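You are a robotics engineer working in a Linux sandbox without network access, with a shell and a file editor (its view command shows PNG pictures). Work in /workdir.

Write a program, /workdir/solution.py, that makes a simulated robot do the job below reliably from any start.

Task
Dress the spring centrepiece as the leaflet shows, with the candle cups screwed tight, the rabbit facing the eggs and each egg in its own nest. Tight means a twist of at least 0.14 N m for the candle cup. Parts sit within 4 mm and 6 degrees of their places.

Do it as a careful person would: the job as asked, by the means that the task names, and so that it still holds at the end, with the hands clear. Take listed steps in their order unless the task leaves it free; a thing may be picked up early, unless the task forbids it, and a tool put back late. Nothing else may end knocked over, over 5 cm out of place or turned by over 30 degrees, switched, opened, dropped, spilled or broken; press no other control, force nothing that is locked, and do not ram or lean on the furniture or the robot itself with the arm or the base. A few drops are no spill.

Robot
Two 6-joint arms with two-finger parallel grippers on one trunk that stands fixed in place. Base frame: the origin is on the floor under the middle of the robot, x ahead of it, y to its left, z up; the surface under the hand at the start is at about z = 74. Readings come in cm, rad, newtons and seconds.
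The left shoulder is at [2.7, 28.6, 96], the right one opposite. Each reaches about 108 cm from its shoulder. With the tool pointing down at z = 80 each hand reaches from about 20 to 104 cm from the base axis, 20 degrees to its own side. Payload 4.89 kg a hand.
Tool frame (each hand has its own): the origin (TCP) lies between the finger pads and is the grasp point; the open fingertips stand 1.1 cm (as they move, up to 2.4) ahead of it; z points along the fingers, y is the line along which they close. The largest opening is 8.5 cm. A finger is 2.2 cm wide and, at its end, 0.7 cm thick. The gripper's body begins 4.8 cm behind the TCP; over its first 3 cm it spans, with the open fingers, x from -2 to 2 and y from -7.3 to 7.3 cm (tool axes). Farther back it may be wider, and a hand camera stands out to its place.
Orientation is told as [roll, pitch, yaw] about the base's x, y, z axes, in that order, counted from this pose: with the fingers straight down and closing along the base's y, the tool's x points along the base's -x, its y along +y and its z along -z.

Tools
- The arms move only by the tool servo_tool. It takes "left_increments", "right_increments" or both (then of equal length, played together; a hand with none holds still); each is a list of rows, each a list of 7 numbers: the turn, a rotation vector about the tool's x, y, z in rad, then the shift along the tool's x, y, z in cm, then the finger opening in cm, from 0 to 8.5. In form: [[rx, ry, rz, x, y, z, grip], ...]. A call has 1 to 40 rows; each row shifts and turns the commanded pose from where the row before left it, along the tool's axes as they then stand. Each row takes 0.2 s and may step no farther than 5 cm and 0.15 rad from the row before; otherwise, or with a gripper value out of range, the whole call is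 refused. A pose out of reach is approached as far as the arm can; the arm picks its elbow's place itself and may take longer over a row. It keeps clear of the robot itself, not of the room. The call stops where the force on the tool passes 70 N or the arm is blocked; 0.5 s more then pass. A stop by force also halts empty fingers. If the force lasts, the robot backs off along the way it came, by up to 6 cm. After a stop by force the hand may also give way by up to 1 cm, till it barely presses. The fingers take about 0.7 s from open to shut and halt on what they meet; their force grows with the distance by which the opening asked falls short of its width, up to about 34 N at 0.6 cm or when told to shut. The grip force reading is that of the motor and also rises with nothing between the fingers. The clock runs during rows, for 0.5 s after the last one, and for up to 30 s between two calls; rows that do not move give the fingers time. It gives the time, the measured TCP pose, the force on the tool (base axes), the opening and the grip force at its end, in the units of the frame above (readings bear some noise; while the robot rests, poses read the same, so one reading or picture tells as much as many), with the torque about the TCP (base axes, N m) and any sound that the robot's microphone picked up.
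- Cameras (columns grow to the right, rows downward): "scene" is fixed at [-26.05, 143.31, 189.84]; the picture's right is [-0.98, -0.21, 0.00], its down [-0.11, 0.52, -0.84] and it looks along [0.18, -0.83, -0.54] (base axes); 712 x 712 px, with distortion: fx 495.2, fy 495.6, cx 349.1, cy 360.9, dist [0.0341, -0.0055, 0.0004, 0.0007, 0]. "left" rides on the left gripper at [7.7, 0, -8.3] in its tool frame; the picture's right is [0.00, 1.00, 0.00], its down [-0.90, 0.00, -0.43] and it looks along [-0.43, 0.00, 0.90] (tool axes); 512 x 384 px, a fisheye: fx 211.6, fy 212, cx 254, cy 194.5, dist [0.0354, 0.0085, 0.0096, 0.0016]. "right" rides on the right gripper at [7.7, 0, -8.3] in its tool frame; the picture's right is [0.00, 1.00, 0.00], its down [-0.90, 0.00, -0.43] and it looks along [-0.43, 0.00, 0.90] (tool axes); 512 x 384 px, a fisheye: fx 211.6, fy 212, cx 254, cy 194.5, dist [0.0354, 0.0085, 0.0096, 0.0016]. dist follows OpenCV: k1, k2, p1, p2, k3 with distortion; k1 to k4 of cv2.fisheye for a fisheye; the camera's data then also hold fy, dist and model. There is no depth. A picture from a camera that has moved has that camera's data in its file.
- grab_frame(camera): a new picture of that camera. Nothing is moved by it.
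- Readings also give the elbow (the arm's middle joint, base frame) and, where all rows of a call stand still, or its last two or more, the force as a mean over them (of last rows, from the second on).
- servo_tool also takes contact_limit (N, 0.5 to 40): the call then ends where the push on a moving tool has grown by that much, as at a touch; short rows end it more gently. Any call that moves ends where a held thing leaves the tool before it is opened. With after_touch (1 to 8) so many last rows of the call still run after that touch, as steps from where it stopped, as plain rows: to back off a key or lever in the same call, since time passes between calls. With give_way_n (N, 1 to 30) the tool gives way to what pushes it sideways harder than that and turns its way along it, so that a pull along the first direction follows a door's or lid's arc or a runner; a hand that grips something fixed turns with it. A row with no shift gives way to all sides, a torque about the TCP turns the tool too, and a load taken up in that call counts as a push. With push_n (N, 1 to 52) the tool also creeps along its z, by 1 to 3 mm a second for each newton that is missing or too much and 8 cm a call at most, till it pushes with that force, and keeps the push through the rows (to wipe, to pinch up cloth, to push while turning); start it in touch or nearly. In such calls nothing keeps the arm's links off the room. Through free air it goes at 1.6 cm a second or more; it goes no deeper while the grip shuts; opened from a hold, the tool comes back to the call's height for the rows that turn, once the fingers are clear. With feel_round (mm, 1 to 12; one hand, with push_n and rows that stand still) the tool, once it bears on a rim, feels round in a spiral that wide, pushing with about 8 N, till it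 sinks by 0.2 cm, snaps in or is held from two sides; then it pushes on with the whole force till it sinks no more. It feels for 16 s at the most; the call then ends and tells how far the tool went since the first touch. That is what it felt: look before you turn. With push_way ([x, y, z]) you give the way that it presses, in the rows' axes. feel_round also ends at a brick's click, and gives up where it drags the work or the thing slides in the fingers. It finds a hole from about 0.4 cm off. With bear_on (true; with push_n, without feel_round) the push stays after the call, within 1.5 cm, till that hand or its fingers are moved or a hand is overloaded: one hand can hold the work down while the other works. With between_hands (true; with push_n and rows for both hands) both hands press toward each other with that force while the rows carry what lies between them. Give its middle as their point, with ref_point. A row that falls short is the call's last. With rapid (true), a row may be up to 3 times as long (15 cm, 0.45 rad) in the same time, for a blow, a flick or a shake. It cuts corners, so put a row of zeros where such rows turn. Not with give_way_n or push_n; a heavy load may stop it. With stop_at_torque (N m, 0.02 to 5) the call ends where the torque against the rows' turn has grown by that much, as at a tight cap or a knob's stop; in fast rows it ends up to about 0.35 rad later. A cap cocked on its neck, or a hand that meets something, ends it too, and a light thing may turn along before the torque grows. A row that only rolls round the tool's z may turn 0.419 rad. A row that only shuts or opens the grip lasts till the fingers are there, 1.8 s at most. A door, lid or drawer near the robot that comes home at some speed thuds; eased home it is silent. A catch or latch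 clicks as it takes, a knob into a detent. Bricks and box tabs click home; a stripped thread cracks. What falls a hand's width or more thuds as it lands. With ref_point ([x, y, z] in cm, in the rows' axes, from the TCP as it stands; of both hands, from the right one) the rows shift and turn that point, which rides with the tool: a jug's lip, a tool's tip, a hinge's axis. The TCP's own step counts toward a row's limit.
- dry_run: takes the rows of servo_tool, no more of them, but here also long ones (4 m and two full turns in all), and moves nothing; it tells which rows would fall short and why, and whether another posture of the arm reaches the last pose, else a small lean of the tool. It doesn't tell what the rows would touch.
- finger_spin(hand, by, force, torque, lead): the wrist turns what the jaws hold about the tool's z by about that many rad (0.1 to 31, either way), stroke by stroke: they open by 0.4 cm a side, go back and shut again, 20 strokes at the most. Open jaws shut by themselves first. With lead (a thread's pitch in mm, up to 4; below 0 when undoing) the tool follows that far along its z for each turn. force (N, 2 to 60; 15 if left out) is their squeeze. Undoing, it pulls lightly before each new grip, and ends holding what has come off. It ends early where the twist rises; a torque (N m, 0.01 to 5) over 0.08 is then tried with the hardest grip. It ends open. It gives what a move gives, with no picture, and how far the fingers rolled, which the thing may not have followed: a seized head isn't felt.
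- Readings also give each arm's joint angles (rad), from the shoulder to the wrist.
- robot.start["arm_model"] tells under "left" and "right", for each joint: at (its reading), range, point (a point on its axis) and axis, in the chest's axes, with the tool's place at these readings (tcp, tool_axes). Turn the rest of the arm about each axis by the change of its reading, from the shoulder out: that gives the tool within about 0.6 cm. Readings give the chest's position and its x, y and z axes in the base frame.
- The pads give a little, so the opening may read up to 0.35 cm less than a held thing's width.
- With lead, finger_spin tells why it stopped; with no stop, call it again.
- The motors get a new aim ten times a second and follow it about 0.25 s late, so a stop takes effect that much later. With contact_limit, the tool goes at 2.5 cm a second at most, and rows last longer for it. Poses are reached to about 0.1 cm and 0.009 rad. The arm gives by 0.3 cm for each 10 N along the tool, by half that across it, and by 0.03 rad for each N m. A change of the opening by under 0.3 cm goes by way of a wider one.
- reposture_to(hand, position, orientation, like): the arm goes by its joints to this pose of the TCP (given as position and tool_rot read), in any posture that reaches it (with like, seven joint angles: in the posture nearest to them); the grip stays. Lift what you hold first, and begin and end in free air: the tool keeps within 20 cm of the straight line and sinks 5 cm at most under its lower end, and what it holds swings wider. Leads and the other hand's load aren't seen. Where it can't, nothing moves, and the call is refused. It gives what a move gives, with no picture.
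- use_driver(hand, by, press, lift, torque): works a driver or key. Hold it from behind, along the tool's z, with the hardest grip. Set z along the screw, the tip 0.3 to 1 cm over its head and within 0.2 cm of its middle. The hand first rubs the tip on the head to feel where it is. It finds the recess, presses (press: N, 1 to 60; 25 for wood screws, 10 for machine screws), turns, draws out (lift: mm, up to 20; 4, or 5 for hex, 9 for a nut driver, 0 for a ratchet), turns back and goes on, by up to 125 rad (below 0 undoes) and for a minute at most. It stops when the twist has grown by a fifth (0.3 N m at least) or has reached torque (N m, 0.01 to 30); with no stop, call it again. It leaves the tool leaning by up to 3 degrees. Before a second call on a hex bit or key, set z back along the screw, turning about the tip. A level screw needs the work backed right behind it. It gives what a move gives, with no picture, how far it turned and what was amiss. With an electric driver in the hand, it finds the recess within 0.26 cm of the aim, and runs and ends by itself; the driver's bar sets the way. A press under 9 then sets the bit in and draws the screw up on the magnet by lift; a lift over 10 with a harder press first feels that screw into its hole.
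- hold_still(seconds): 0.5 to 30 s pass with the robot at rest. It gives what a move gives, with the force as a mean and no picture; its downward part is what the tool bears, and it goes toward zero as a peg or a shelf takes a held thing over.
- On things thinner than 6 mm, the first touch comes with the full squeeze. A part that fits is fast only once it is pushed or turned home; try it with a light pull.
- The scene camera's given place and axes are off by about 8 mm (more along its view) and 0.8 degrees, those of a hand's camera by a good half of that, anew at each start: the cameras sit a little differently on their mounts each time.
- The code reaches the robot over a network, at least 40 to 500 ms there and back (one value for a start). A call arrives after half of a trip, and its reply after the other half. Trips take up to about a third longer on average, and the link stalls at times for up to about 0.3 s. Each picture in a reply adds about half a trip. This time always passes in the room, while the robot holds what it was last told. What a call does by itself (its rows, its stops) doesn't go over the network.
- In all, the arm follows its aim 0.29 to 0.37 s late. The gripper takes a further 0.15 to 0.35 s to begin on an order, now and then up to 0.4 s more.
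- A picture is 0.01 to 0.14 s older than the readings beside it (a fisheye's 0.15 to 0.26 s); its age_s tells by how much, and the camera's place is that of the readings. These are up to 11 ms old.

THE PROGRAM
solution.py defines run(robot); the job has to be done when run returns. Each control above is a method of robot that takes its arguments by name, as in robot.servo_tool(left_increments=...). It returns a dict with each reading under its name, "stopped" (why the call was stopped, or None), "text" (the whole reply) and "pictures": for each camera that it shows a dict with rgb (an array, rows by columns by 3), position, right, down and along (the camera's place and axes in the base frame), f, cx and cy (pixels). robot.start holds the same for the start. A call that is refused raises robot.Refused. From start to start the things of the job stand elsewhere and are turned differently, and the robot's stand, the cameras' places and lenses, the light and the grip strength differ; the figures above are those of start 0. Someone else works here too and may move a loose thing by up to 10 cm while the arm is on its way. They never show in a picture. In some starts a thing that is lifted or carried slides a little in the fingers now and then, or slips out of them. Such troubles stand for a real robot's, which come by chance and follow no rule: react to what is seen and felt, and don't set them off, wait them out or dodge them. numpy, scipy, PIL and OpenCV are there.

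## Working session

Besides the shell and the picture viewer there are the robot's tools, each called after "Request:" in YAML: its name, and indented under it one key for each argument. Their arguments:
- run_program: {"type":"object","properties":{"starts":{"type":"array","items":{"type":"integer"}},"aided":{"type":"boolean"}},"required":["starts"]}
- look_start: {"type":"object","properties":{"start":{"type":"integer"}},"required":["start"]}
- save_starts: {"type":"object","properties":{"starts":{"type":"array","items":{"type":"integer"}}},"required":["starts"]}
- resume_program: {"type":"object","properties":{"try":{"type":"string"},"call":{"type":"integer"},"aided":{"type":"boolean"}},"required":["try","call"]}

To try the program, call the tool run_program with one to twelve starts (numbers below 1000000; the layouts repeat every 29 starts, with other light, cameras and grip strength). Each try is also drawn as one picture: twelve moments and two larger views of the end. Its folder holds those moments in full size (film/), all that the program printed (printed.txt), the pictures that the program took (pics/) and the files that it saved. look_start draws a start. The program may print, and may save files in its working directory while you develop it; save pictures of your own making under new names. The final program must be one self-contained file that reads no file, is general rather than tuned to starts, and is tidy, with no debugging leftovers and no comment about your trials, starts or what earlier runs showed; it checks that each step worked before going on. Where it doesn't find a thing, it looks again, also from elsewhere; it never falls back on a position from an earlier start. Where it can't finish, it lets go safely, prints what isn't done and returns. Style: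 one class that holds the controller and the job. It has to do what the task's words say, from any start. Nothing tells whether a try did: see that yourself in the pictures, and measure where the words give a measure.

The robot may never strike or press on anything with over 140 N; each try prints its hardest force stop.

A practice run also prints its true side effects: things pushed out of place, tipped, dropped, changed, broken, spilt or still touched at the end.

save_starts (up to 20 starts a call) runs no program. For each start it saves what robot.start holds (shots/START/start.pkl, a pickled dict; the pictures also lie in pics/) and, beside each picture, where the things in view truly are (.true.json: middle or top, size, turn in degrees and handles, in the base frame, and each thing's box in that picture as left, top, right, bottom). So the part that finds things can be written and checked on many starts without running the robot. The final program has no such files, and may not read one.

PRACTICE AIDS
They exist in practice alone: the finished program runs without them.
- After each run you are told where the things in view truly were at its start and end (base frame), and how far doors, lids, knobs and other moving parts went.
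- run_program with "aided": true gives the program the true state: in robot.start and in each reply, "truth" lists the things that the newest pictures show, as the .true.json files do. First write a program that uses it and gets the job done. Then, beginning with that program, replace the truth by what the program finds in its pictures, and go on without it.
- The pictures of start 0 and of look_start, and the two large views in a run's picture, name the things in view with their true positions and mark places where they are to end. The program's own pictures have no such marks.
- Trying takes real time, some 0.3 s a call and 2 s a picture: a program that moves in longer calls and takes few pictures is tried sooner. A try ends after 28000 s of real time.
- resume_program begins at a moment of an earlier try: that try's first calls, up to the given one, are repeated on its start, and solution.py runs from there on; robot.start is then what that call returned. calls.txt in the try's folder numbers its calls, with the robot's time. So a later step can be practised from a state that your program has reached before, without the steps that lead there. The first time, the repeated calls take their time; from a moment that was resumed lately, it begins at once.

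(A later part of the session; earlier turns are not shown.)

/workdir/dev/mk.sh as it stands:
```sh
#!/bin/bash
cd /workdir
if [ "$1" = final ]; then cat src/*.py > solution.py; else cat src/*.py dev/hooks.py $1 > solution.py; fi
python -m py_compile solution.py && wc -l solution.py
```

Request:
run_program:
  starts: [211,212,213,214,215,216,217,218,219,220,221,223]

```text
start 211: the program ran to its end; ended at 1127 s after 517 calls; force stops 0; side effects: none; picture: runs/034_start211/film.png
truly, at the start (base frame, cm): moss bed middle [64.0, -1.4, 76.0], turned -87.0 degrees; picket fence middle [58.8, 26.2, 78.7], turned -92.0 degrees; picket fence middle [64.3, 26.0, 78.7], turned -92.0 degrees; picket fence middle [69.8, 25.8, 78.7], turned -92.0 degrees; wooden carrot middle [54.5, -26.0, 78.5], turned -90.0 degrees; boxwood ball middle [82.4, -28.5, 75.8], turned -174.0 degrees; wooden carrot middle [59.7, -26.0, 78.5], turned -90.0 degrees; boxwood ball middle [57.9, -35.8, 75.8], turned 76.0 degrees; wooden carrot middle [64.9, -26.0, 78.5], turned -90.0 degrees; boxwood ball middle [79.0, -40.8, 75.8], turned 99.0 degrees; wooden carrot middle [70.1, -26.0, 78.5], turned -90.0 degrees; boxwood ball middle [62.3, -44.8, 75.8], turned 133.0 degrees; wooden egg middle [48.4, -35.9, 76.4], turned -47.0 degrees; wooden egg middle [47.6, -46.0, 76.4], turned 90.0 degrees; wooden egg middle [45.2, -20.9, 76.4], turned -120.0 degrees; wooden egg middle [45.7, 8.5, 76.4], turned -127.0 degrees
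truly, at the end (base frame, cm): moss bed middle [64.0, -1.4, 76.0], turned -87.0 degrees; picket fence middle [72.5, -11.9, 78.9], turned -87.0 degrees; picket fence middle [71.9, -0.9, 78.9], turned -87.0 degrees; picket fence middle [71.2, 10.0, 78.9], turned -87.0 degrees; wooden carrot middle [61.3, 10.6, 78.7], turned -87.0 degrees; boxwood ball middle [68.4, -16.0, 78.8], turned 78.0 degrees; wooden carrot middle [60.8, 4.7, 78.7], turned -86.0 degrees; boxwood ball middle [56.5, 13.0, 78.8], turned 37.0 degrees; wooden carrot middle [61.6, -7.8, 78.7], turned -87.0 degrees; boxwood ball middle [58.3, -16.7, 78.8], turned -146.0 degrees; wooden carrot middle [62.8, -13.7, 78.7], turned -72.0 degrees; boxwood ball middle [66.8, 13.8, 78.8], turned 124.0 degrees; wooden egg middle [57.0, 7.6, 78.1], turned 62.0 degrees; wooden egg middle [57.3, 1.2, 78.1], turned 154.0 degrees; wooden egg middle [57.5, -4.9, 78.1], turned -131.0 degrees; wooden egg middle [58.0, -11.2, 78.1], turned -169.0 degrees
The centrepiece is dressed.

start 212: the program ran to its end; ended at 1118 s after 484 calls; force stops 0; side effects: none; picture: runs/034_start212/film.png
truly, at the start (base frame, cm): moss bed middle [60.8, -6.6, 76.0], turned -90.0 degrees; picket fence middle [54.5, 23.1, 78.7], turned -96.0 degrees; picket fence middle [60.0, 22.5, 78.7], turned -96.0 degrees; picket fence middle [65.5, 22.0, 78.7], turned -96.0 degrees; wooden carrot middle [54.6, -30.7, 78.5], turned -88.0 degrees; boxwood ball middle [51.1, -36.4, 75.7], turned -15.0 degrees; wooden carrot middle [59.8, -30.5, 78.5], turned -88.0 degrees; boxwood ball middle [44.6, -21.6, 75.8], turned -70.0 degrees; wooden carrot middle [65.0, -30.3, 78.5], turned -88.0 degrees; boxwood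 ball middle [51.6, -47.0, 75.8], turned 125.0 degrees; wooden carrot middle [70.2, -30.1, 78.5], turned -88.0 degrees; boxwood ball middle [82.7, -43.8, 75.8], turned -5.0 degrees; wooden egg middle [57.5, -55.2, 76.4], turned -123.0 degrees; wooden egg middle [44.4, -12.6, 76.4], turned -170.0 degrees; wooden egg middle [71.1, -44.2, 76.4], turned -86.0 degrees; wooden egg middle [42.5, -1.6, 76.4], turned 167.0 degrees
truly, at the end (base frame, cm): moss bed middle [60.8, -6.6, 76.0], turned -90.0 degrees; picket fence middle [68.8, -6.7, 78.9], turned -90.0 degrees; picket fence middle [68.8, -17.6, 78.9], turned -90.0 degrees; picket fence middle [68.8, 4.4, 78.9], turned -90.0 degrees; wooden carrot middle [58.8, 5.6, 78.7], turned -88.0 degrees; boxwood ball middle [54.5, 8.2, 78.8], turned 46.0 degrees; wooden carrot middle [58.1, -0.3, 78.7], turned -87.0 degrees; boxwood ball middle [54.2, -21.5, 78.8], turned -145.0 degrees; wooden carrot middle [58.1, -12.9, 78.7], turned -88.0 degrees; boxwood ball middle [64.5, 8.3, 78.8], turned 120.0 degrees; wooden carrot middle [58.8, -18.9, 78.7], turned -73.0 degrees; boxwood ball middle [64.5, -21.7, 78.8], turned 60.0 degrees; wooden egg middle [54.4, 2.9, 78.1], turned -8.0 degrees; wooden egg middle [54.2, -3.6, 78.1], turned -155.0 degrees; wooden egg middle [54.2, -9.8, 78.1], turned -72.0 degrees; wooden egg middle [54.3, -16.0, 78.1], turned -133.0 degrees
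The centrepiece is dressed.

start 213: the program ran to its end; ended at 1114 s after 484 calls; force stops 0; side effects: none; picture: runs/034_start213/film.png
truly, at the start (base frame, cm): moss bed middle [73.9, -1.6, 76.0], turned -87.0 degrees; picket fence middle [69.5, 25.4, 78.7], turned -82.0 degrees; picket fence middle [74.9, 26.2, 78.7], turned -82.0 degrees; picket fence middle [80.4, 26.9, 78.7], turned -82.0 degrees; wooden carrot middle [64.5, -26.0, 78.5], turned -90.0 degrees; boxwood ball middle [73.9, -44.9, 75.8], turned 23.0 degrees; wooden carrot middle [69.7, -26.0, 78.5], turned -90.0 degrees; boxwood ball middle [95.5, -34.9, 75.8], turned 99.0 degrees; wooden carrot middle [74.9, -26.0, 78.5], turned -90.0 degrees; boxwood ball middle [65.8, -40.4, 75.8], turned 150.0 degrees; wooden carrot middle [80.1, -26.0, 78.5], turned -90.0 degrees; boxwood ball middle [54.4, -34.0, 75.8], turned -92.0 degrees; wooden egg middle [57.3, -47.1, 76.4], turned -3.0 degrees; wooden egg middle [58.5, -24.9, 76.4], turned -98.0 degrees; wooden egg middle [53.2, -14.2, 76.4], turned 57.0 degrees; wooden egg middle [53.7, 8.3, 76.4], turned -179.0 degrees
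truly, at the end (base frame, cm): moss bed middle [73.9, -1.7, 76.0], turned -87.0 degrees; picket fence middle [82.4, -12.2, 78.9], turned -88.0 degrees; picket fence middle [81.7, -1.3, 78.9], turned -87.0 degrees; picket fence middle [81.3, 9.8, 78.9], turned -87.0 degrees; wooden carrot middle [71.3, 10.5, 78.7], turned -87.0 degrees; boxwood ball middle [78.1, -16.3, 78.8], turned 63.0 degrees; wooden carrot middle [70.8, 4.4, 78.7], turned -87.0 degrees; boxwood ball middle [68.1, -16.9, 78.8], turned 102.0 degrees; wooden carrot middle [71.5, -8.0, 78.7], turned -87.0 degrees; boxwood ball middle [76.8, 13.5, 78.8], turned 123.0 degrees; wooden carrot middle [72.5, -13.9, 78.7], turned -72.0 degrees; boxwood ball middle [66.5, 12.9, 78.8], turned -43.0 degrees; wooden egg middle [66.8, 7.4, 78.1], turned 106.0 degrees; wooden egg middle [67.2, 1.1, 78.1], turned -65.0 degrees; wooden egg middle [67.5, -5.1, 78.1], turned 46.0 degrees; wooden egg middle [67.8, -11.5, 78.1], turned 108.0 degrees
The centrepiece is dressed.

start 214: the program ran to its end; ended at 1099 s after 473 calls; force stops 0; side effects: none; picture: runs/034_start214/film.png
truly, at the start (base frame, cm): moss bed middle [71.6, 2.4, 76.0], turned -88.0 degrees; picket fence middle [68.1, 32.6, 78.7], turned -89.0 degrees; picket fence middle [73.6, 32.6, 78.7], turned -89.0 degrees; picket fence middle [79.1, 32.7, 78.7], turned -89.0 degrees; wooden carrot middle [64.5, -21.0, 78.5], turned -90.0 degrees; boxwood ball middle [68.9, -33.3, 75.8], turned -90.0 degrees; wooden carrot middle [69.7, -21.0, 78.5], turned -90.0 degrees; boxwood ball middle [53.8, -23.3, 75.8], turned -47.0 degrees; wooden carrot middle [74.9, -21.0, 78.5], turned -90.0 degrees; boxwood ball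 middle [85.5, -34.7, 75.8], turned -110.0 degrees; wooden carrot middle [80.1, -21.0, 78.5], turned -90.0 degrees; boxwood ball middle [88.9, -20.2, 75.8], turned 130.0 degrees; wooden egg middle [56.1, 3.5, 76.4], turned 117.0 degrees; wooden egg middle [70.9, -40.7, 76.4], turned 45.0 degrees; wooden egg middle [53.2, -2.8, 76.4], turned -44.0 degrees; wooden egg middle [54.2, -11.8, 76.4], turned -142.0 degrees
truly, at the end (base frame, cm): moss bed middle [71.5, 2.4, 76.0], turned -89.0 degrees; picket fence middle [79.7, -8.4, 78.9], turned -89.0 degrees; picket fence middle [79.4, 2.6, 78.9], turned 92.0 degrees; picket fence middle [79.2, 13.6, 78.9], turned 92.0 degrees; wooden carrot middle [69.2, 14.6, 78.7], turned -89.0 degrees; boxwood ball middle [74.6, 17.3, 78.8], turned 121.0 degrees; wooden carrot middle [68.6, 8.6, 78.7], turned -89.0 degrees; boxwood ball middle [64.5, 17.1, 78.8], turned 77.0 degrees; wooden carrot middle [68.9, -3.9, 78.7], turned -88.0 degrees; boxwood ball middle [75.4, -12.4, 78.8], turned 62.0 degrees; wooden carrot middle [69.9, -9.8, 78.7], turned -74.0 degrees; boxwood ball middle [65.4, -12.7, 78.8], turned 130.0 degrees; wooden egg middle [64.7, 11.6, 78.1], turned 58.0 degrees; wooden egg middle [64.9, 5.4, 78.1], turned 92.0 degrees; wooden egg middle [65.1, -0.9, 78.1], turned -72.0 degrees; wooden egg middle [65.2, -7.1, 78.1], turned -67.0 degrees
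The centrepiece is dressed.

start 215: the program ran to its end; ended at 1243 s after 510 calls; force stops 0; side effects: none; picture: runs/034_start215/film.png
truly, at the start (base frame, cm): moss bed middle [68.8, -0.9, 76.0], turned -93.0 degrees; picket fence middle [71.2, 26.1, 78.7], turned -91.0 degrees; picket fence middle [76.7, 26.0, 78.7], turned -91.0 degrees; picket fence middle [82.2, 25.8, 78.7], turned -91.0 degrees; wooden carrot middle [63.6, -24.8, 78.5], turned -91.0 degrees; boxwood ball middle [62.0, -44.3, 75.8], turned -151.0 degrees; wooden carrot middle [68.7, -24.9, 78.5], turned -91.0 degrees; boxwood ball middle [84.5, -6.5, 75.8], turned 169.0 degrees; wooden carrot middle [73.9, -25.0, 78.5], turned -91.0 degrees; boxwood ball middle [83.2, -30.0, 77.2], turned 99.0 degrees; wooden carrot middle [79.1, -25.1, 78.5], turned -91.0 degrees; boxwood ball middle [90.5, -36.7, 75.8], turned 97.0 degrees; wooden egg middle [50.7, -17.8, 76.4], turned 68.0 degrees; wooden egg middle [70.5, -42.3, 76.4], turned 41.0 degrees; wooden egg middle [77.1, -40.5, 76.4], turned 68.0 degrees; wooden egg middle [52.4, -6.7, 76.4], turned 2.0 degrees
truly, at the end (base frame, cm): moss bed middle [68.8, -0.9, 76.0], turned -93.0 degrees; picket fence middle [76.1, -12.3, 78.9], turned -93.0 degrees; picket fence middle [76.6, -1.3, 78.9], turned -93.0 degrees; picket fence middle [77.2, 9.7, 78.9], turned -93.0 degrees; wooden carrot middle [67.4, 11.4, 78.7], turned -94.0 degrees; boxwood ball middle [73.2, 13.9, 78.8], turned 117.0 degrees; wooden carrot middle [66.3, 5.4, 78.7], turned -94.0 degrees; boxwood ball middle [62.9, 14.3, 78.8], turned 73.0 degrees; wooden carrot middle [65.7, -7.0, 78.7], turned -94.0 degrees; boxwood ball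 middle [61.4, -15.5, 78.8], turned 135.0 degrees; wooden carrot middle [66.2, -13.0, 78.7], turned -79.0 degrees; boxwood ball middle [71.6, -15.9, 78.8], turned 111.0 degrees; wooden egg middle [62.7, 8.8, 78.1], turned 140.0 degrees; wooden egg middle [62.3, 2.5, 78.1], turned 83.0 degrees; wooden egg middle [62.0, -3.8, 78.1], turned 79.0 degrees; wooden egg middle [61.6, -10.0, 78.1], turned 64.0 degrees
The centrepiece is dressed.

start 216: the program ran to its end; ended at 1226 s after 523 calls; force stops 0; side effects: none; picture: runs/034_start216/film.png
truly, at the start (base frame, cm): moss bed middle [72.3, -8.1, 76.0], turned -94.0 degrees; picket fence middle [72.2, 22.5, 78.7], turned -103.0 degrees; picket fence middle [77.6, 21.3, 78.7], turned -103.0 degrees; picket fence middle [83.0, 20.1, 78.7], turned -103.0 degrees; wooden carrot middle [64.5, -31.0, 78.5], turned -90.0 degrees; boxwood ball middle [54.4, -19.5, 75.8], turned 58.0 degrees; wooden carrot middle [69.7, -31.0, 78.5], turned -90.0 degrees; boxwood ball middle [69.8, -43.9, 75.8], turned 7.0 degrees; wooden carrot middle [74.9, -31.0, 78.5], turned -90.0 degrees; boxwood ball middle [72.9, -41.0, 77.2], turned 30.0 degrees; wooden carrot middle [80.1, -31.0, 78.5], turned -90.0 degrees; boxwood ball middle [84.7, -46.2, 75.8], turned -90.0 degrees; wooden egg middle [53.1, -29.9, 76.4], turned 149.0 degrees; wooden egg middle [87.7, -36.8, 76.4], turned -177.0 degrees; wooden egg middle [57.2, -36.2, 76.4], turned -81.0 degrees; wooden egg middle [63.2, -48.5, 76.4], turned 10.0 degrees
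truly, at the end (base frame, cm): moss bed middle [72.2, -8.1, 76.0], turned -94.0 degrees; picket fence middle [79.3, -19.7, 78.9], turned -95.0 degrees; picket fence middle [80.1, -8.7, 78.9], turned 85.0 degrees; picket fence middle [80.9, 2.3, 78.9], turned 86.0 degrees; wooden carrot middle [71.2, 4.2, 78.7], turned -94.0 degrees; boxwood ball middle [76.8, 6.6, 78.8], turned 115.0 degrees; wooden carrot middle [69.9, -1.5, 78.7], turned -95.0 degrees; boxwood ball middle [74.8, -23.3, 78.8], turned 101.0 degrees; wooden carrot middle [68.9, -14.0, 78.7], turned -94.0 degrees; boxwood ball middle [64.5, -22.5, 78.8], turned 84.0 degrees; wooden carrot middle [69.3, -20.1, 78.7], turned -80.0 degrees; boxwood ball middle [67.0, 7.4, 78.8], turned 131.0 degrees; wooden egg middle [66.5, 1.9, 78.1], turned -125.0 degrees; wooden egg middle [65.9, -4.5, 78.1], turned -151.0 degrees; wooden egg middle [65.5, -10.7, 78.1], turned -70.0 degrees; wooden egg middle [65.1, -16.9, 78.1], turned 110.0 degrees
Trouble: the candle cup slipped out of the fingers.
Trouble: the fingers missed the candle cup.
Trouble: no grasp takes the candle cup to its place.
Trouble: the fingers missed the candle cup.
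The centrepiece is dressed.

start 217: the program ran to its end; ended at 1294 s after 602 calls; force stops 0; side effects: none; picture: runs/034_start217/film.png
truly, at the start (base frame, cm): moss bed middle [68.2, -17.1, 76.0], turned -94.0 degrees; picket fence middle [65.3, 15.0, 78.7], turned -90.0 degrees; picket fence middle [70.8, 15.0, 78.7], turned -90.0 degrees; picket fence middle [76.3, 15.0, 78.7], turned -90.0 degrees; wooden carrot middle [59.5, -41.0, 78.5], turned -90.0 degrees; boxwood ball middle [65.3, -57.5, 75.8], turned -117.0 degrees; wooden carrot middle [64.7, -41.0, 78.5], turned -90.0 degrees; boxwood ball middle [44.7, -51.6, 75.8], turned -127.0 degrees; wooden carrot middle [69.9, -41.0, 78.5], turned -90.0 degrees; boxwood ball middle [55.4, -59.0, 75.8], turned 155.0 degrees; wooden carrot middle [75.1, -41.0, 78.5], turned -90.0 degrees; boxwood ball middle [52.4, -44.3, 75.7], turned -134.0 degrees; wooden egg middle [45.3, -33.8, 76.4], turned 55.0 degrees; wooden egg middle [48.1, -27.3, 76.4], turned -37.0 degrees; wooden egg middle [79.5, -55.7, 76.4], turned -160.0 degrees; wooden egg middle [52.3, -35.4, 76.4], turned -28.0 degrees
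truly, at the end (base frame, cm): moss bed middle [68.2, -17.1, 76.0], turned -94.0 degrees; picket fence middle [75.3, -28.5, 78.9], turned -94.0 degrees; picket fence middle [76.0, -17.6, 78.9], turned -94.0 degrees; picket fence middle [76.8, -6.6, 78.9], turned -94.0 degrees; wooden carrot middle [67.0, -4.8, 78.7], turned -79.0 degrees; boxwood ball middle [70.6, -32.1, 78.8], turned 56.0 degrees; wooden carrot middle [65.8, -10.6, 78.7], turned -79.0 degrees; boxwood ball middle [60.8, -31.4, 78.8], turned 99.0 degrees; wooden carrot middle [65.0, -23.1, 78.7], turned -79.0 degrees; boxwood ball middle [72.9, -2.4, 78.8], turned 110.0 degrees; wooden carrot middle [65.3, -29.1, 78.7], turned -64.0 degrees; boxwood ball middle [62.7, -1.7, 78.8], turned -16.0 degrees; wooden egg middle [62.4, -7.3, 78.1], turned 156.0 degrees; wooden egg middle [61.7, -13.4, 78.1], turned -12.0 degrees; wooden egg middle [61.4, -19.9, 78.1], turned -151.0 degrees; wooden egg middle [61.1, -26.0, 78.1], turned 162.0 degrees
Trouble: the yellow egg doesn't sit right.
The centrepiece is dressed.

start 218: the program ran to its end; ended at 1106 s after 473 calls; force stops 0; side effects: none; picture: runs/034_start218/film.png
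truly, at the start (base frame, cm): moss bed middle [69.2, -8.4, 76.0], turned -88.0 degrees; picket fence middle [67.4, 19.4, 78.7], turned -78.0 degrees; picket fence middle [72.8, 20.6, 78.7], turned -78.0 degrees; picket fence middle [78.2, 21.7, 78.7], turned -78.0 degrees; wooden carrot middle [59.5, -31.0, 78.5], turned -90.0 degrees; boxwood ball middle [52.3, -23.1, 75.8], turned 65.0 degrees; wooden carrot middle [64.7, -31.0, 78.5], turned -90.0 degrees; boxwood ball middle [57.0, -47.0, 75.8], turned 49.0 degrees; wooden carrot middle [69.9, -31.0, 78.5], turned -90.0 degrees; boxwood ball middle [80.5, -44.0, 75.8], turned -71.0 degrees; wooden carrot middle [75.1, -31.0, 78.5], turned -90.0 degrees; boxwood ball middle [50.7, -34.9, 75.8], turned -148.0 degrees; wooden egg middle [65.0, -52.4, 76.4], turned -93.0 degrees; wooden egg middle [50.8, -14.8, 76.4], turned -26.0 degrees; wooden egg middle [55.0, -55.9, 76.4], turned -40.0 degrees; wooden egg middle [50.2, -6.8, 76.4], turned 141.0 degrees
truly, at the end (base frame, cm): moss bed middle [69.1, -8.4, 76.0], turned -88.0 degrees; picket fence middle [77.3, -19.1, 78.9], turned -88.0 degrees; picket fence middle [77.0, -8.2, 78.9], turned -88.0 degrees; picket fence middle [76.7, 2.9, 78.9], turned -88.0 degrees; wooden carrot middle [66.8, 3.8, 78.7], turned -88.0 degrees; boxwood ball middle [72.4, 6.7, 78.8], turned 122.0 degrees; wooden carrot middle [66.2, -2.2, 78.7], turned -88.0 degrees; boxwood ball middle [62.3, 6.4, 78.8], turned 122.0 degrees; wooden carrot middle [66.5, -14.7, 78.7], turned -89.0 degrees; boxwood ball middle [63.2, -23.4, 78.8], turned 124.0 degrees; wooden carrot middle [67.5, -20.6, 78.7], turned -74.0 degrees; boxwood ball middle [73.2, -23.3, 78.8], turned 63.0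 degrees; wooden egg middle [62.4, 0.9, 78.1], turned 28.0 degrees; wooden egg middle [62.4, -5.5, 78.1], turned -12.0 degrees; wooden egg middle [62.7, -11.7, 78.1], turned -9.0 degrees; wooden egg middle [62.8, -17.9, 78.1], turned -158.0 degrees
The centrepiece is dressed.

start 219: the program ran to its end; ended at 1081 s after 485 calls; force stops 0; side effects: none; picture: runs/034_start219/film.png
truly, at the start (base frame, cm): moss bed middle [61.9, 3.1, 76.0], turned -91.0 degrees; picket fence middle [59.8, 30.5, 78.7], turned -94.0 degrees; picket fence middle [65.2, 30.1, 78.7], turned -94.0 degrees; picket fence middle [70.7, 29.8, 78.7], turned -94.0 degrees; wooden carrot middle [55.4, -20.5, 78.5], turned -92.0 degrees; boxwood ball middle [42.7, -22.0, 75.8], turned -176.0 degrees; wooden carrot middle [60.6, -20.6, 78.5], turned -92.0 degrees; boxwood ball middle [50.7, -42.6, 75.8], turned -127.0 degrees; wooden carrot middle [65.8, -20.8, 78.5], turned -92.0 degrees; boxwood ball middle [85.3, -24.3, 75.8], turned -44.0 degrees; wooden carrot middle [71.0, -20.9, 78.5], turned -92.0 degrees; boxwood ball middle [75.1, -35.9, 75.8], turned 162.0 degrees; wooden egg middle [63.4, -42.7, 76.4], turned 88.0 degrees; wooden egg middle [43.9, -4.9, 76.4], turned 141.0 degrees; wooden egg middle [62.3, -33.4, 76.4], turned -34.0 degrees; wooden egg middle [47.7, -30.3, 76.4], turned 85.0 degrees
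truly, at the end (base frame, cm): moss bed middle [61.9, 3.1, 76.0], turned -91.0 degrees; picket fence middle [69.6, -8.0, 78.9], turned 89.0 degrees; picket fence middle [69.8, 3.0, 78.9], turned 89.0 degrees; picket fence middle [70.0, 13.8, 78.9], turned 89.0 degrees; wooden carrot middle [60.1, 15.3, 78.7], turned -107.0 degrees; boxwood ball middle [65.7, 17.9, 78.8], turned 120.0 degrees; wooden carrot middle [59.2, 9.3, 78.7], turned -107.0 degrees; boxwood ball middle [55.0, -11.7, 78.8], turned -170.0 degrees; wooden carrot middle [59.0, -3.2, 78.7], turned -93.0 degrees; boxwood ball middle [65.3, -12.1, 78.8], turned 61.0 degrees; wooden carrot middle [59.6, -9.1, 78.7], turned -78.0 degrees; boxwood ball middle [55.7, 18.2, 78.8], turned 149.0 degrees; wooden egg middle [55.7, 12.7, 78.1], turned -167.0 degrees; wooden egg middle [55.4, 6.4, 78.1], turned 139.0 degrees; wooden egg middle [55.2, 0.0, 78.1], turned -36.0 degrees; wooden egg middle [55.0, -6.0, 78.1], turned 174.0 degrees
The centrepiece is dressed.

start 220: the program ran to its end; ended at 1197 s after 528 calls; force stops 0; side effects: none; picture: runs/034_start220/film.png
truly, at the start (base frame, cm): moss bed middle [65.3, -17.5, 76.0], turned -88.0 degrees; picket fence middle [59.8, 11.0, 78.7], turned -90.0 degrees; picket fence middle [65.3, 11.0, 78.7], turned -90.0 degrees; picket fence middle [70.8, 11.0, 78.7], turned -90.0 degrees; wooden carrot middle [54.5, -41.0, 78.5], turned -90.0 degrees; boxwood ball middle [52.7, -63.5, 75.8], turned 166.0 degrees; wooden carrot middle [59.7, -41.0, 78.5], turned -90.0 degrees; boxwood ball middle [42.4, -32.3, 75.8], turned 168.0 degrees; wooden carrot middle [64.9, -41.0, 78.5], turned -90.0 degrees; boxwood ball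 middle [86.9, -44.4, 75.8], turned 119.0 degrees; wooden carrot middle [70.1, -41.0, 78.5], turned -90.0 degrees; boxwood ball middle [63.8, -57.1, 75.8], turned 66.0 degrees; wooden egg middle [70.5, -57.0, 76.4], turned 33.0 degrees; wooden egg middle [56.8, -54.8, 76.4], turned 141.0 degrees; wooden egg middle [41.8, -41.6, 76.4], turned 98.0 degrees; wooden egg middle [48.9, -24.4, 76.4], turned 43.0 degrees
truly, at the end (base frame, cm): moss bed middle [65.2, -17.5, 76.0], turned -88.0 degrees; picket fence middle [73.6, -28.1, 78.9], turned 92.0 degrees; picket fence middle [73.1, -17.1, 78.9], turned -88.0 degrees; picket fence middle [72.7, -6.2, 78.9], turned -88.0 degrees; wooden carrot middle [62.7, -5.4, 78.7], turned -73.0 degrees; boxwood ball middle [69.3, -32.2, 78.8], turned 61.0 degrees; wooden carrot middle [62.2, -11.3, 78.7], turned -73.0 degrees; boxwood ball middle [68.1, -2.4, 78.8], turned 122.0 degrees; wooden carrot middle [62.6, -23.8, 78.7], turned -73.0 degrees; boxwood ball middle [58.1, -2.9, 78.8], turned 53.0 degrees; wooden carrot middle [63.7, -29.7, 78.7], turned -58.0 degrees; boxwood ball middle [59.1, -32.6, 78.8], turned -177.0 degrees; wooden egg middle [58.3, -8.3, 78.1], turned 156.0 degrees; wooden egg middle [58.6, -14.6, 78.1], turned 173.0 degrees; wooden egg middle [58.9, -20.8, 78.1], turned 138.0 degrees; wooden egg middle [59.1, -27.0, 78.1], turned -45.0 degrees
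Trouble: the fingers missed the yellow egg.
The centrepiece is dressed.

start 221: the program ran to its end; ended at 1333 s after 557 calls; force stops 0; side effects: none; picture: runs/034_start221/film.png
truly, at the start (base frame, cm): moss bed middle [60.8, -2.0, 76.0], turned -90.0 degrees; picket fence middle [65.0, 27.1, 78.7], turned -88.0 degrees; picket fence middle [70.5, 27.2, 78.7], turned -88.0 degrees; picket fence middle [76.0, 27.4, 78.7], turned -88.0 degrees; wooden carrot middle [54.0, -25.8, 78.5], turned -87.0 degrees; boxwood ball middle [42.5, -36.1, 75.8], turned -7.0 degrees; wooden carrot middle [59.2, -25.5, 78.5], turned -87.0 degrees; boxwood ball middle [44.8, -45.5, 75.8], turned -68.0 degrees; wooden carrot middle [64.4, -25.3, 78.5], turned -87.0 degrees; boxwood ball middle [69.4, -41.3, 75.8], turned -144.0 degrees; wooden carrot middle [69.6, -25.0, 78.5], turned -87.0 degrees; boxwood ball middle [56.9, -46.8, 75.8], turned 91.0 degrees; wooden egg middle [45.0, -11.1, 76.4], turned -100.0 degrees; wooden egg middle [44.4, 1.6, 76.4], turned -9.0 degrees; wooden egg middle [47.4, -25.5, 76.4], turned 127.0 degrees; wooden egg middle [74.7, -13.2, 76.4], turned -33.0 degrees
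truly, at the end (base frame, cm): moss bed middle [60.8, -2.0, 76.0], turned -90.0 degrees; picket fence middle [68.7, -13.0, 78.9], turned -90.0 degrees; picket fence middle [68.6, -2.0, 78.9], turned -90.0 degrees; picket fence middle [68.7, 9.0, 78.9], turned -90.0 degrees; wooden carrot middle [58.8, 10.1, 78.7], turned -87.0 degrees; boxwood ball middle [64.5, 13.0, 78.8], turned 119.0 degrees; wooden carrot middle [58.0, 4.2, 78.7], turned -70.0 degrees; boxwood ball middle [54.2, -16.9, 78.8], turned 160.0 degrees; wooden carrot middle [58.0, -8.2, 78.7], turned -87.0 degrees; boxwood ball middle [64.5, -17.0, 78.8], turned 73.0 degrees; wooden carrot middle [58.8, -14.1, 78.7], turned -71.0 degrees; boxwood ball middle [54.2, 12.9, 78.8], turned 123.0 degrees; wooden egg middle [54.4, 7.4, 78.1], turned -41.0 degrees; wooden egg middle [54.2, 1.2, 78.1], turned 20.0 degrees; wooden egg middle [54.3, -5.1, 78.1], turned 128.0 degrees; wooden egg middle [54.2, -11.4, 78.1], turned 43.0 degrees
Trouble: the candle cup slipped out of the fingers.
Trouble: the fingers missed the candle cup.
The centrepiece is dressed.

start 223: the program ran to its end; ended at 1179 s after 522 calls; force stops 0; side effects: none; picture: runs/034_start223/film.png
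truly, at the start (base frame, cm): moss bed middle [67.2, -7.6, 76.0], turned -90.0 degrees; picket fence middle [73.0, 20.8, 78.7], turned -89.0 degrees; picket fence middle [78.5, 20.9, 78.7], turned -89.0 degrees; picket fence middle [84.0, 21.1, 78.7], turned -89.0 degrees; wooden carrot middle [64.5, -31.0, 78.5], turned -90.0 degrees; boxwood ball middle [74.9, -46.3, 75.8], turned 26.0 degrees; wooden carrot middle [69.7, -31.0, 78.5], turned -90.0 degrees; boxwood ball middle [89.2, -36.8, 75.8], turned 128.0 degrees; wooden carrot middle [74.9, -31.0, 78.5], turned -90.0 degrees; boxwood ball middle [68.3, -43.5, 75.8], turned 91.0 degrees; wooden carrot middle [80.1, -31.0, 78.5], turned -90.0 degrees; boxwood ball middle [54.4, -32.2, 75.8], turned 100.0 degrees; wooden egg middle [54.4, -45.8, 76.4], turned 155.0 degrees; wooden egg middle [52.1, -7.3, 76.4], turned -38.0 degrees; wooden egg middle [65.7, -48.8, 76.4], turned -141.0 degrees; wooden egg middle [83.1, -24.2, 76.4], turned -114.0 degrees
truly, at the end (base frame, cm): moss bed middle [67.2, -7.7, 76.0], turned -90.0 degrees; picket fence middle [75.0, -18.7, 78.9], turned -90.0 degrees; picket fence middle [75.1, -7.6, 78.9], turned -90.0 degrees; picket fence middle [75.1, 3.3, 78.9], turned -90.0 degrees; wooden carrot middle [65.3, 4.5, 78.7], turned -91.0 degrees; boxwood ball middle [70.7, 7.2, 78.8], turned 91.0 degrees; wooden carrot middle [64.4, -1.5, 78.7], turned -63.0 degrees; boxwood ball middle [60.4, -22.5, 78.8], turned 122.0 degrees; wooden carrot middle [64.3, -13.9, 78.7], turned -90.0 degrees; boxwood ball middle [60.4, 7.2, 78.8], turned 154.0 degrees; wooden carrot middle [65.1, -19.8, 78.7], turned -76.0 degrees; boxwood ball middle [70.6, -22.6, 78.8], turned 60.0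 degrees; wooden egg middle [60.6, 1.7, 78.1], turned -101.0 degrees; wooden egg middle [60.5, -4.5, 78.1], turned -38.0 degrees; wooden egg middle [60.5, -10.8, 78.1], turned -127.0 degrees; wooden egg middle [60.6, -17.1, 78.1], turned -24.0 degrees
Trouble: the fingers missed the candle cup.
Trouble: the tall candle slipped out of the fingers.
The centrepiece is dressed.
```

```bash
cd /workdir && cat > dev/off.py <<'E'
import numpy as np,sys
P={'f':[(7.88,b) for b in(-11,0,11)],'c':[(-2,12.2),(-2.81,6.25),(-2.81,-6.25),(-2,-12.2)],'b':[(a,b) for a in(3.49,-6.6) for b in(14.9,-14.9)],'e':[(-6.6,b) for b in(9.39,3.12,-3.12,-9.39)]}
K='fffcbcbcbcbeeee'
for line in sys.stdin:
    if not line.strip(): continue
    v=[float(x) for x in line.replace(',',' ').split()]; s,bx,by,t=v[:4]; pts=np.reshape(v[4:],(-1,2))
    best=None
    for dt in np.arange(-.5,.51,.05):
        a=np.radians(t+90+dt); R=np.array([[np.cos(a),-np.sin(a)],[np.sin(a),np.cos(a)]]); q=(pts-[bx,by])@R
        d=np.array([np.linalg.norm(np.array(P[k])-p,axis=1).min() if k!='e' else np.linalg.norm(np.array(P[k][i-11])-p) for i,(k,p) in enumerate(zip(K,q))])
        c=sum(x*x for k,x in zip(K,d) if k in'fc')
        if best is None or c<best[0]: best=(c,d)
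    d=best[1]; print(int(s),{k:round(float(max(x for kk,x in zip(K,d) if kk==k)),2) for k in'fcbe'})
E
python dev/off.py <<'E'
211 64.0 -1.4 -87 72.5 -11.9 71.9 -0.9 71.2 10.0 61.3 10.6 68.4 -16.0 60.8 4.7 56.5 13.0 61.6 -7.8 58.3 -16.7 62.8 -13.7 66.8 13.8 57.0 7.6 57.3 1.2 57.5 -4.9 58.0 -11.2
212 60.8 -6.6 -90 68.8 -6.7 68.8 -17.6 68.8 4.4 58.8 5.6 54.5 8.2 58.1 -0.3 54.2 -21.5 58.1 -12.9 64.5 8.3 58.8 -18.9 64.5 -21.7 54.4 2.9 54.2 -3.6 54.2 -9.8 54.3 -16.0
213 73.9 -1.7 -87 82.4 -12.2 81.7 -1.3 81.3 9.8 71.3 10.5 78.1 -16.3 70.8 4.4 68.1 -16.9 71.5 -8.0 76.8 13.5 72.5 -13.9 66.5 12.9 66.8 7.4 67.2 1.1 67.5 -5.1 67.8 -11.5
214 71.5 2.4 -89 79.7 -8.4 79.4 2.6 79.2 13.6 69.2 14.6 74.6 17.3 68.6 8.6 64.5 17.1 68.9 -3.9 75.4 -12.4 69.9 -9.8 65.4 -12.7 64.7 11.6 64.9 5.4 65.1 -0.9 65.2 -7.1
215 68.8 -0.9 -93 76.1 -12.3 76.6 -1.3 77.2 9.7 67.4 11.4 73.2 13.9 66.3 5.4 62.9 14.3 65.7 -7.0 61.4 -15.5 66.2 -13.0 71.6 -15.9 62.7 8.8 62.3 2.5 62.0 -3.8 61.6 -10.0
216 72.2 -8.1 -94 79.3 -19.7 80.1 -8.7 80.9 2.3 71.2 4.2 76.8 6.6 69.9 -1.5 74.8 -23.3 68.9 -14.0 64.5 -22.5 69.3 -20.1 67.0 7.4 66.5 1.9 65.9 -4.5 65.5 -10.7 65.1 -16.9
217 68.2 -17.1 -94 75.3 -28.5 76.0 -17.6 76.8 -6.6 67.0 -4.8 70.6 -32.1 65.8 -10.6 60.8 -31.4 65.0 -23.1 72.9 -2.4 65.3 -29.1 62.7 -1.7 62.4 -7.3 61.7 -13.4 61.4 -19.9 61.1 -26.0
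218 69.1 -8.4 -88 77.3 -19.1 77.0 -8.2 76.7 2.9 66.8 3.8 72.4 6.7 66.2 -2.2 62.3 6.4 66.5 -14.7 63.2 -23.4 67.5 -20.6 73.2 -23.3 62.4 0.9 62.4 -5.5 62.7 -11.7 62.8 -17.9
219 61.9 3.1 -91 69.6 -8.0 69.8 3.0 70.0 13.8 60.1 15.3 65.7 17.9 59.2 9.3 55.0 -11.7 59.0 -3.2 65.3 -12.1 59.6 -9.1 55.7 18.2 55.7 12.7 55.4 6.4 55.2 0.0 55.0 -6.0
220 65.2 -17.5 -88 73.6 -28.1 73.1 -17.1 72.7 -6.2 62.7 -5.4 69.3 -32.2 62.2 -11.3 68.1 -2.4 62.6 -23.8 58.1 -2.9 63.7 -29.7 59.1 -32.6 58.3 -8.3 58.6 -14.6 58.9 -20.8 59.1 -27.0
221 60.8 -2.0 -90 68.7 -13.0 68.6 -2.0 68.7 9.0 58.8 10.1 64.5 13.0 58.0 4.2 54.2 -16.9 58.0 -8.2 64.5 -17.0 58.8 -14.1 54.2 12.9 54.4 7.4 54.2 1.2 54.3 -5.1 54.2 -11.4
223 67.2 -7.7 -90 75.0 -18.7 75.1 -7.6 75.1 3.3 65.3 4.5 70.7 7.2 64.4 -1.5 60.4 -22.5 64.3 -13.9 60.4 7.2 65.1 -19.8 70.6 -22.6 60.6 1.7 60.5 -4.5 60.5 -10.8 60.6 -17.1
E
cat > dev/ends.py <<'E'
import cv2,glob,numpy as np,sys
ims=[]
for d in sorted(glob.glob(f'runs/{sys.argv[1]}_start*')):
    f=sorted(glob.glob(d+'/pics/*.png'),key=lambda s:int(s.split('/')[-1].split('_')[0]))[-2]
    im=cv2.resize(cv2.imread(f)[70:270,150:450],None,fx=1.6,fy=1.6,interpolation=cv2.INTER_CUBIC)
    cv2.putText(im,d[-3:],(4,20),0,.7,(0,0,0),2); ims.append(im)
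while len(ims)%4: ims.append(ims[0]*0)
cv2.imwrite('dev/a.png',np.vstack([np.hstack(ims[i:i+4]) for i in range(0,len(ims),4)]))
E
python dev/ends.py 034; grep -h -i "finger_spin" runs/034_start216/calls.txt runs/034_start221/calls.txt | cut -c1-260
```

```text
211 {'f': 0.05, 'c': 0.07, 'b': 0.24, 'e': 0.16}
212 {'f': 0.15, 'c': 0.13, 'b': 0.31, 'e': 0.22}
213 {'f': 0.15, 'c': 0.12, 'b': 0.23, 'e': 0.08}
214 {'f': 0.1, 'c': 0.1, 'b': 0.13, 'e': 0.12}
215 {'f': 0.07, 'c': 0.08, 'b': 0.2, 'e': 0.15}
216 {'f': 0.09, 'c': 0.15, 'b': 0.27, 'e': 0.21}
217 {'f': 0.11, 'c': 0.09, 'b': 0.23, 'e': 0.19}
218 {'f': 0.09, 'c': 0.09, 'b': 0.28, 'e': 0.2}
219 {'f': 0.16, 'c': 0.11, 'b': 0.3, 'e': 0.24}
220 {'f': 0.1, 'c': 0.1, 'b': 0.13, 'e': 0.19}
221 {'f': 0.08, 'c': 0.1, 'b': 0.23, 'e': 0.2}
223 {'f': 0.14, 'c': 0.1, 'b': 0.27, 'e': 0.12}
94 253.7 s finger_spin
95 277.2 s finger_spin
145 453.4 s finger_spin
146 476.9 s finger_spin
90 242.8 s finger_spin
91 266.0 s finger_spin
143 440.1 s finger_spin
144 463.9 s finger_spin
```

View /workdir/dev/a.png

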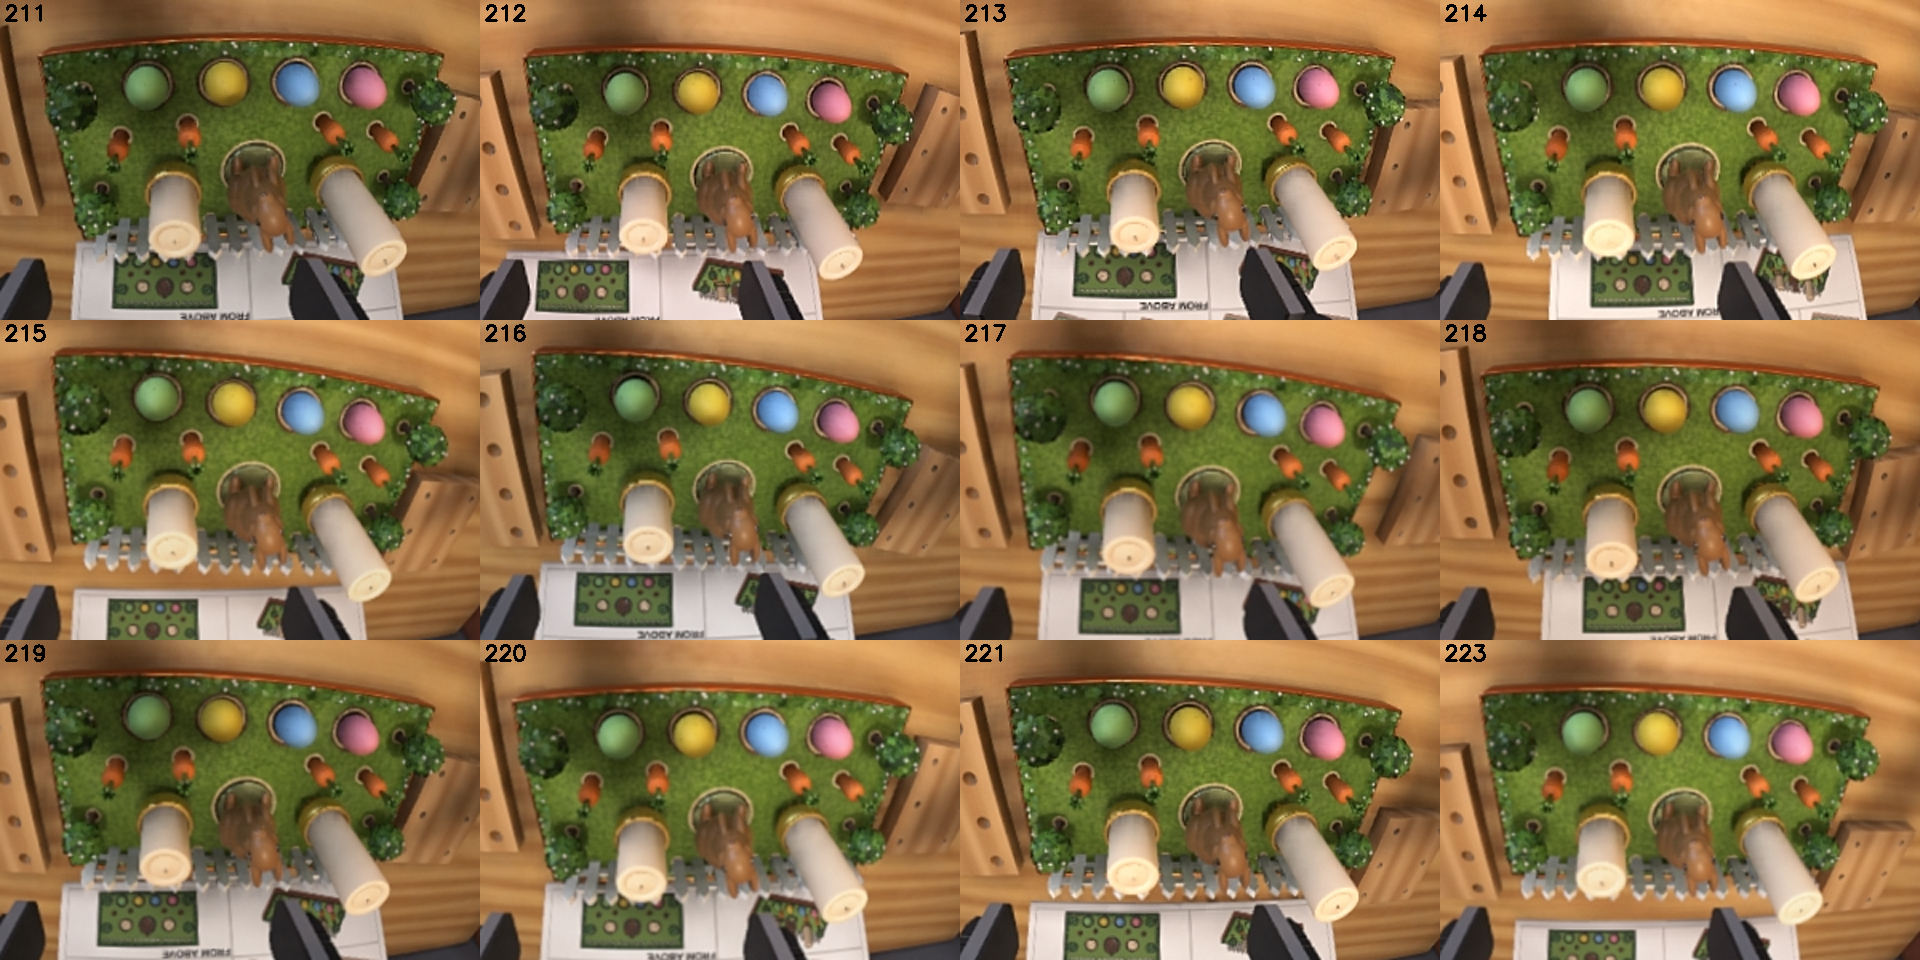

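```bash
cd /workdir && cat > dev/seq.py <<'E'
import cv2,glob,numpy as np,sys
d,a,b=sys.argv[1],int(sys.argv[2]),int(sys.argv[3]); ims=[]
for f in sorted(glob.glob(f'runs/{d}/pics/*.png'),key=lambda s:int(s.split('/')[-1].split('_')[0])):
    n=int(f.split('/')[-1].split('_')[0])
    if a<=n<=b and 'scene' not in f:
        im=cv2.imread(f)[40:330,96:416].copy(); cv2.putText(im,f.split('/')[-1][:-4],(4,16),0,.55,(255,255,0),2); ims.append(im)
while len(ims)%6: ims.append(ims[0]*0)
cv2.imwrite('dev/a.png',np.vstack([np.hstack(ims[i:i+6]) for i in range(0,len(ims),6)])); print(len(ims))
E
python dev/seq.py 034_start216 48 144
```

```text
24
```

View /workdir/dev/a.png

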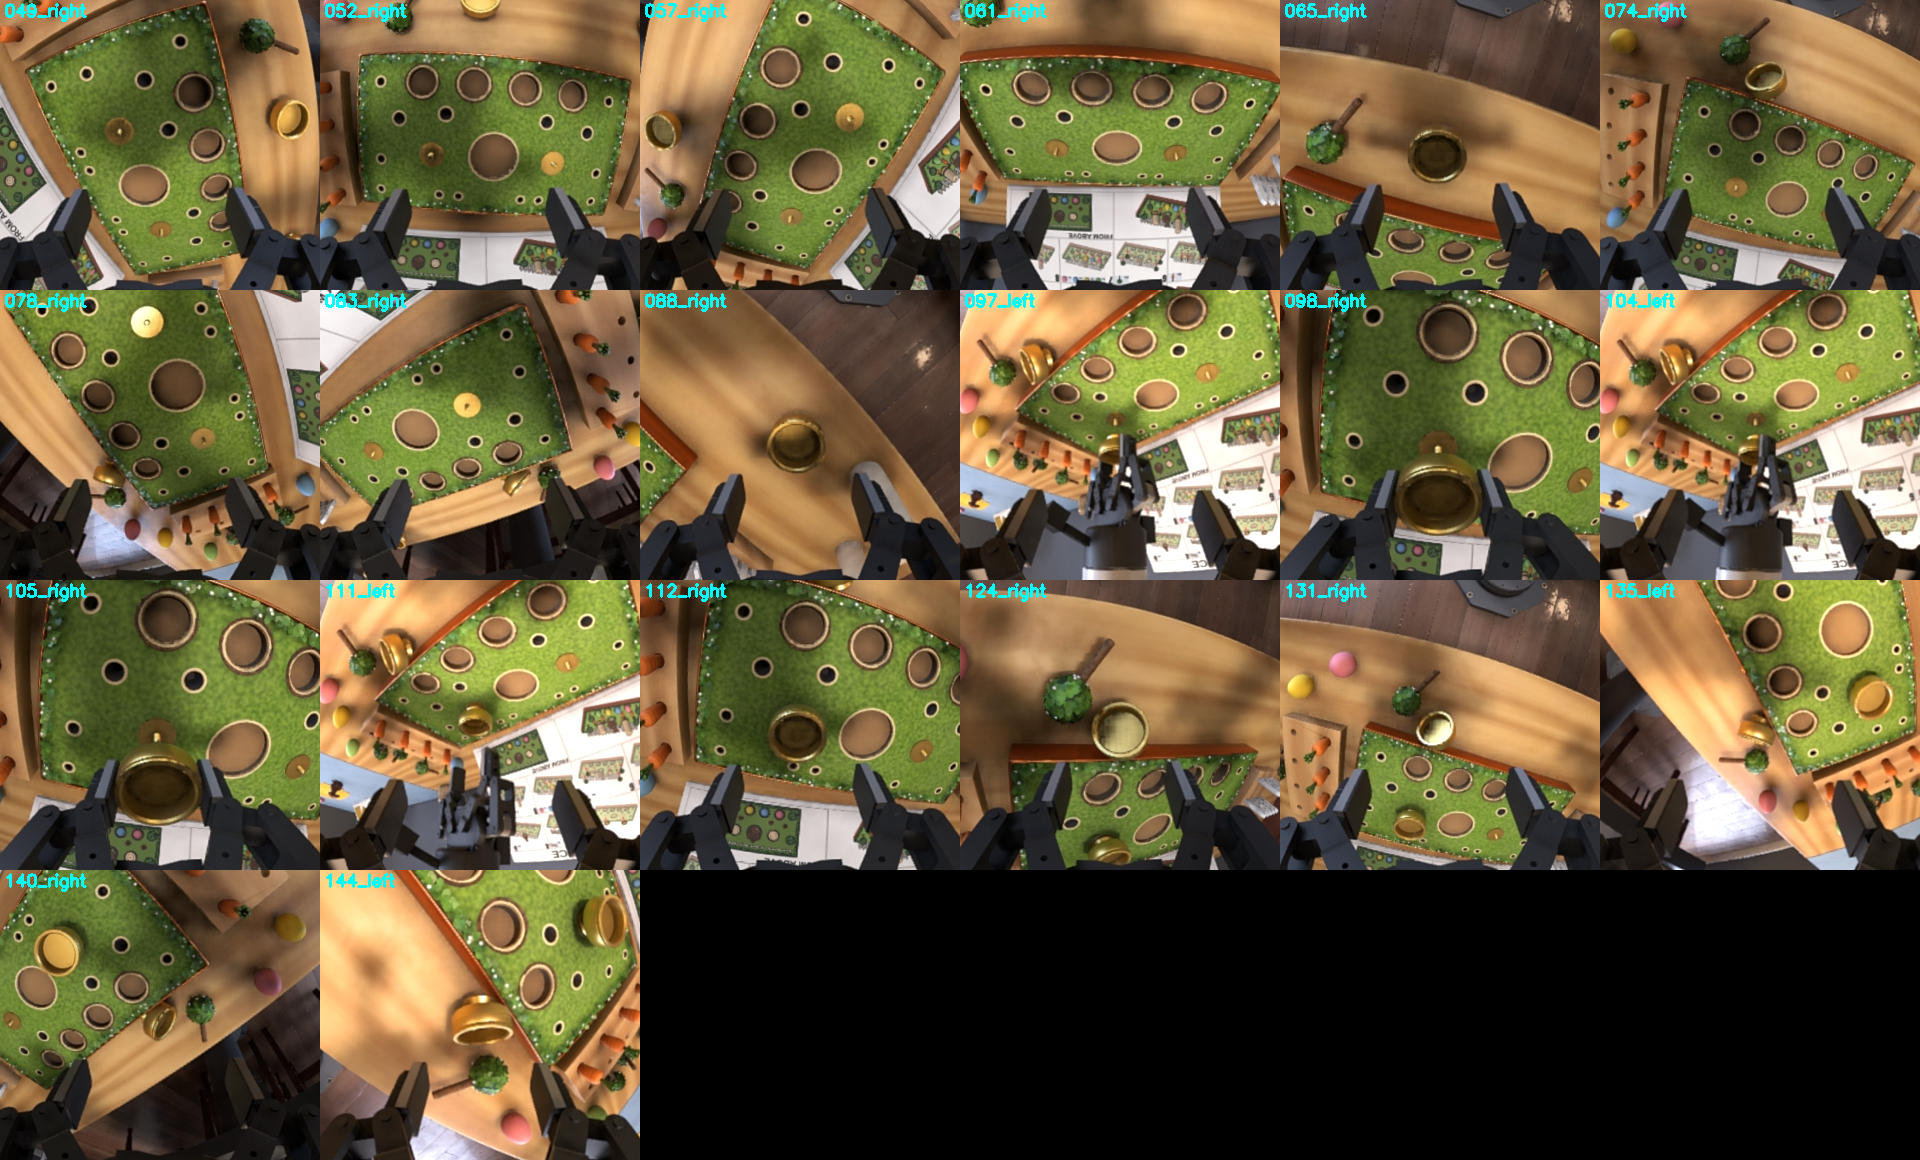

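```bash
cd /workdir && cp solution.py dev/final_034.py && dev/mk.sh dev/x_drop.py
```

```text
1993 solution.py
```

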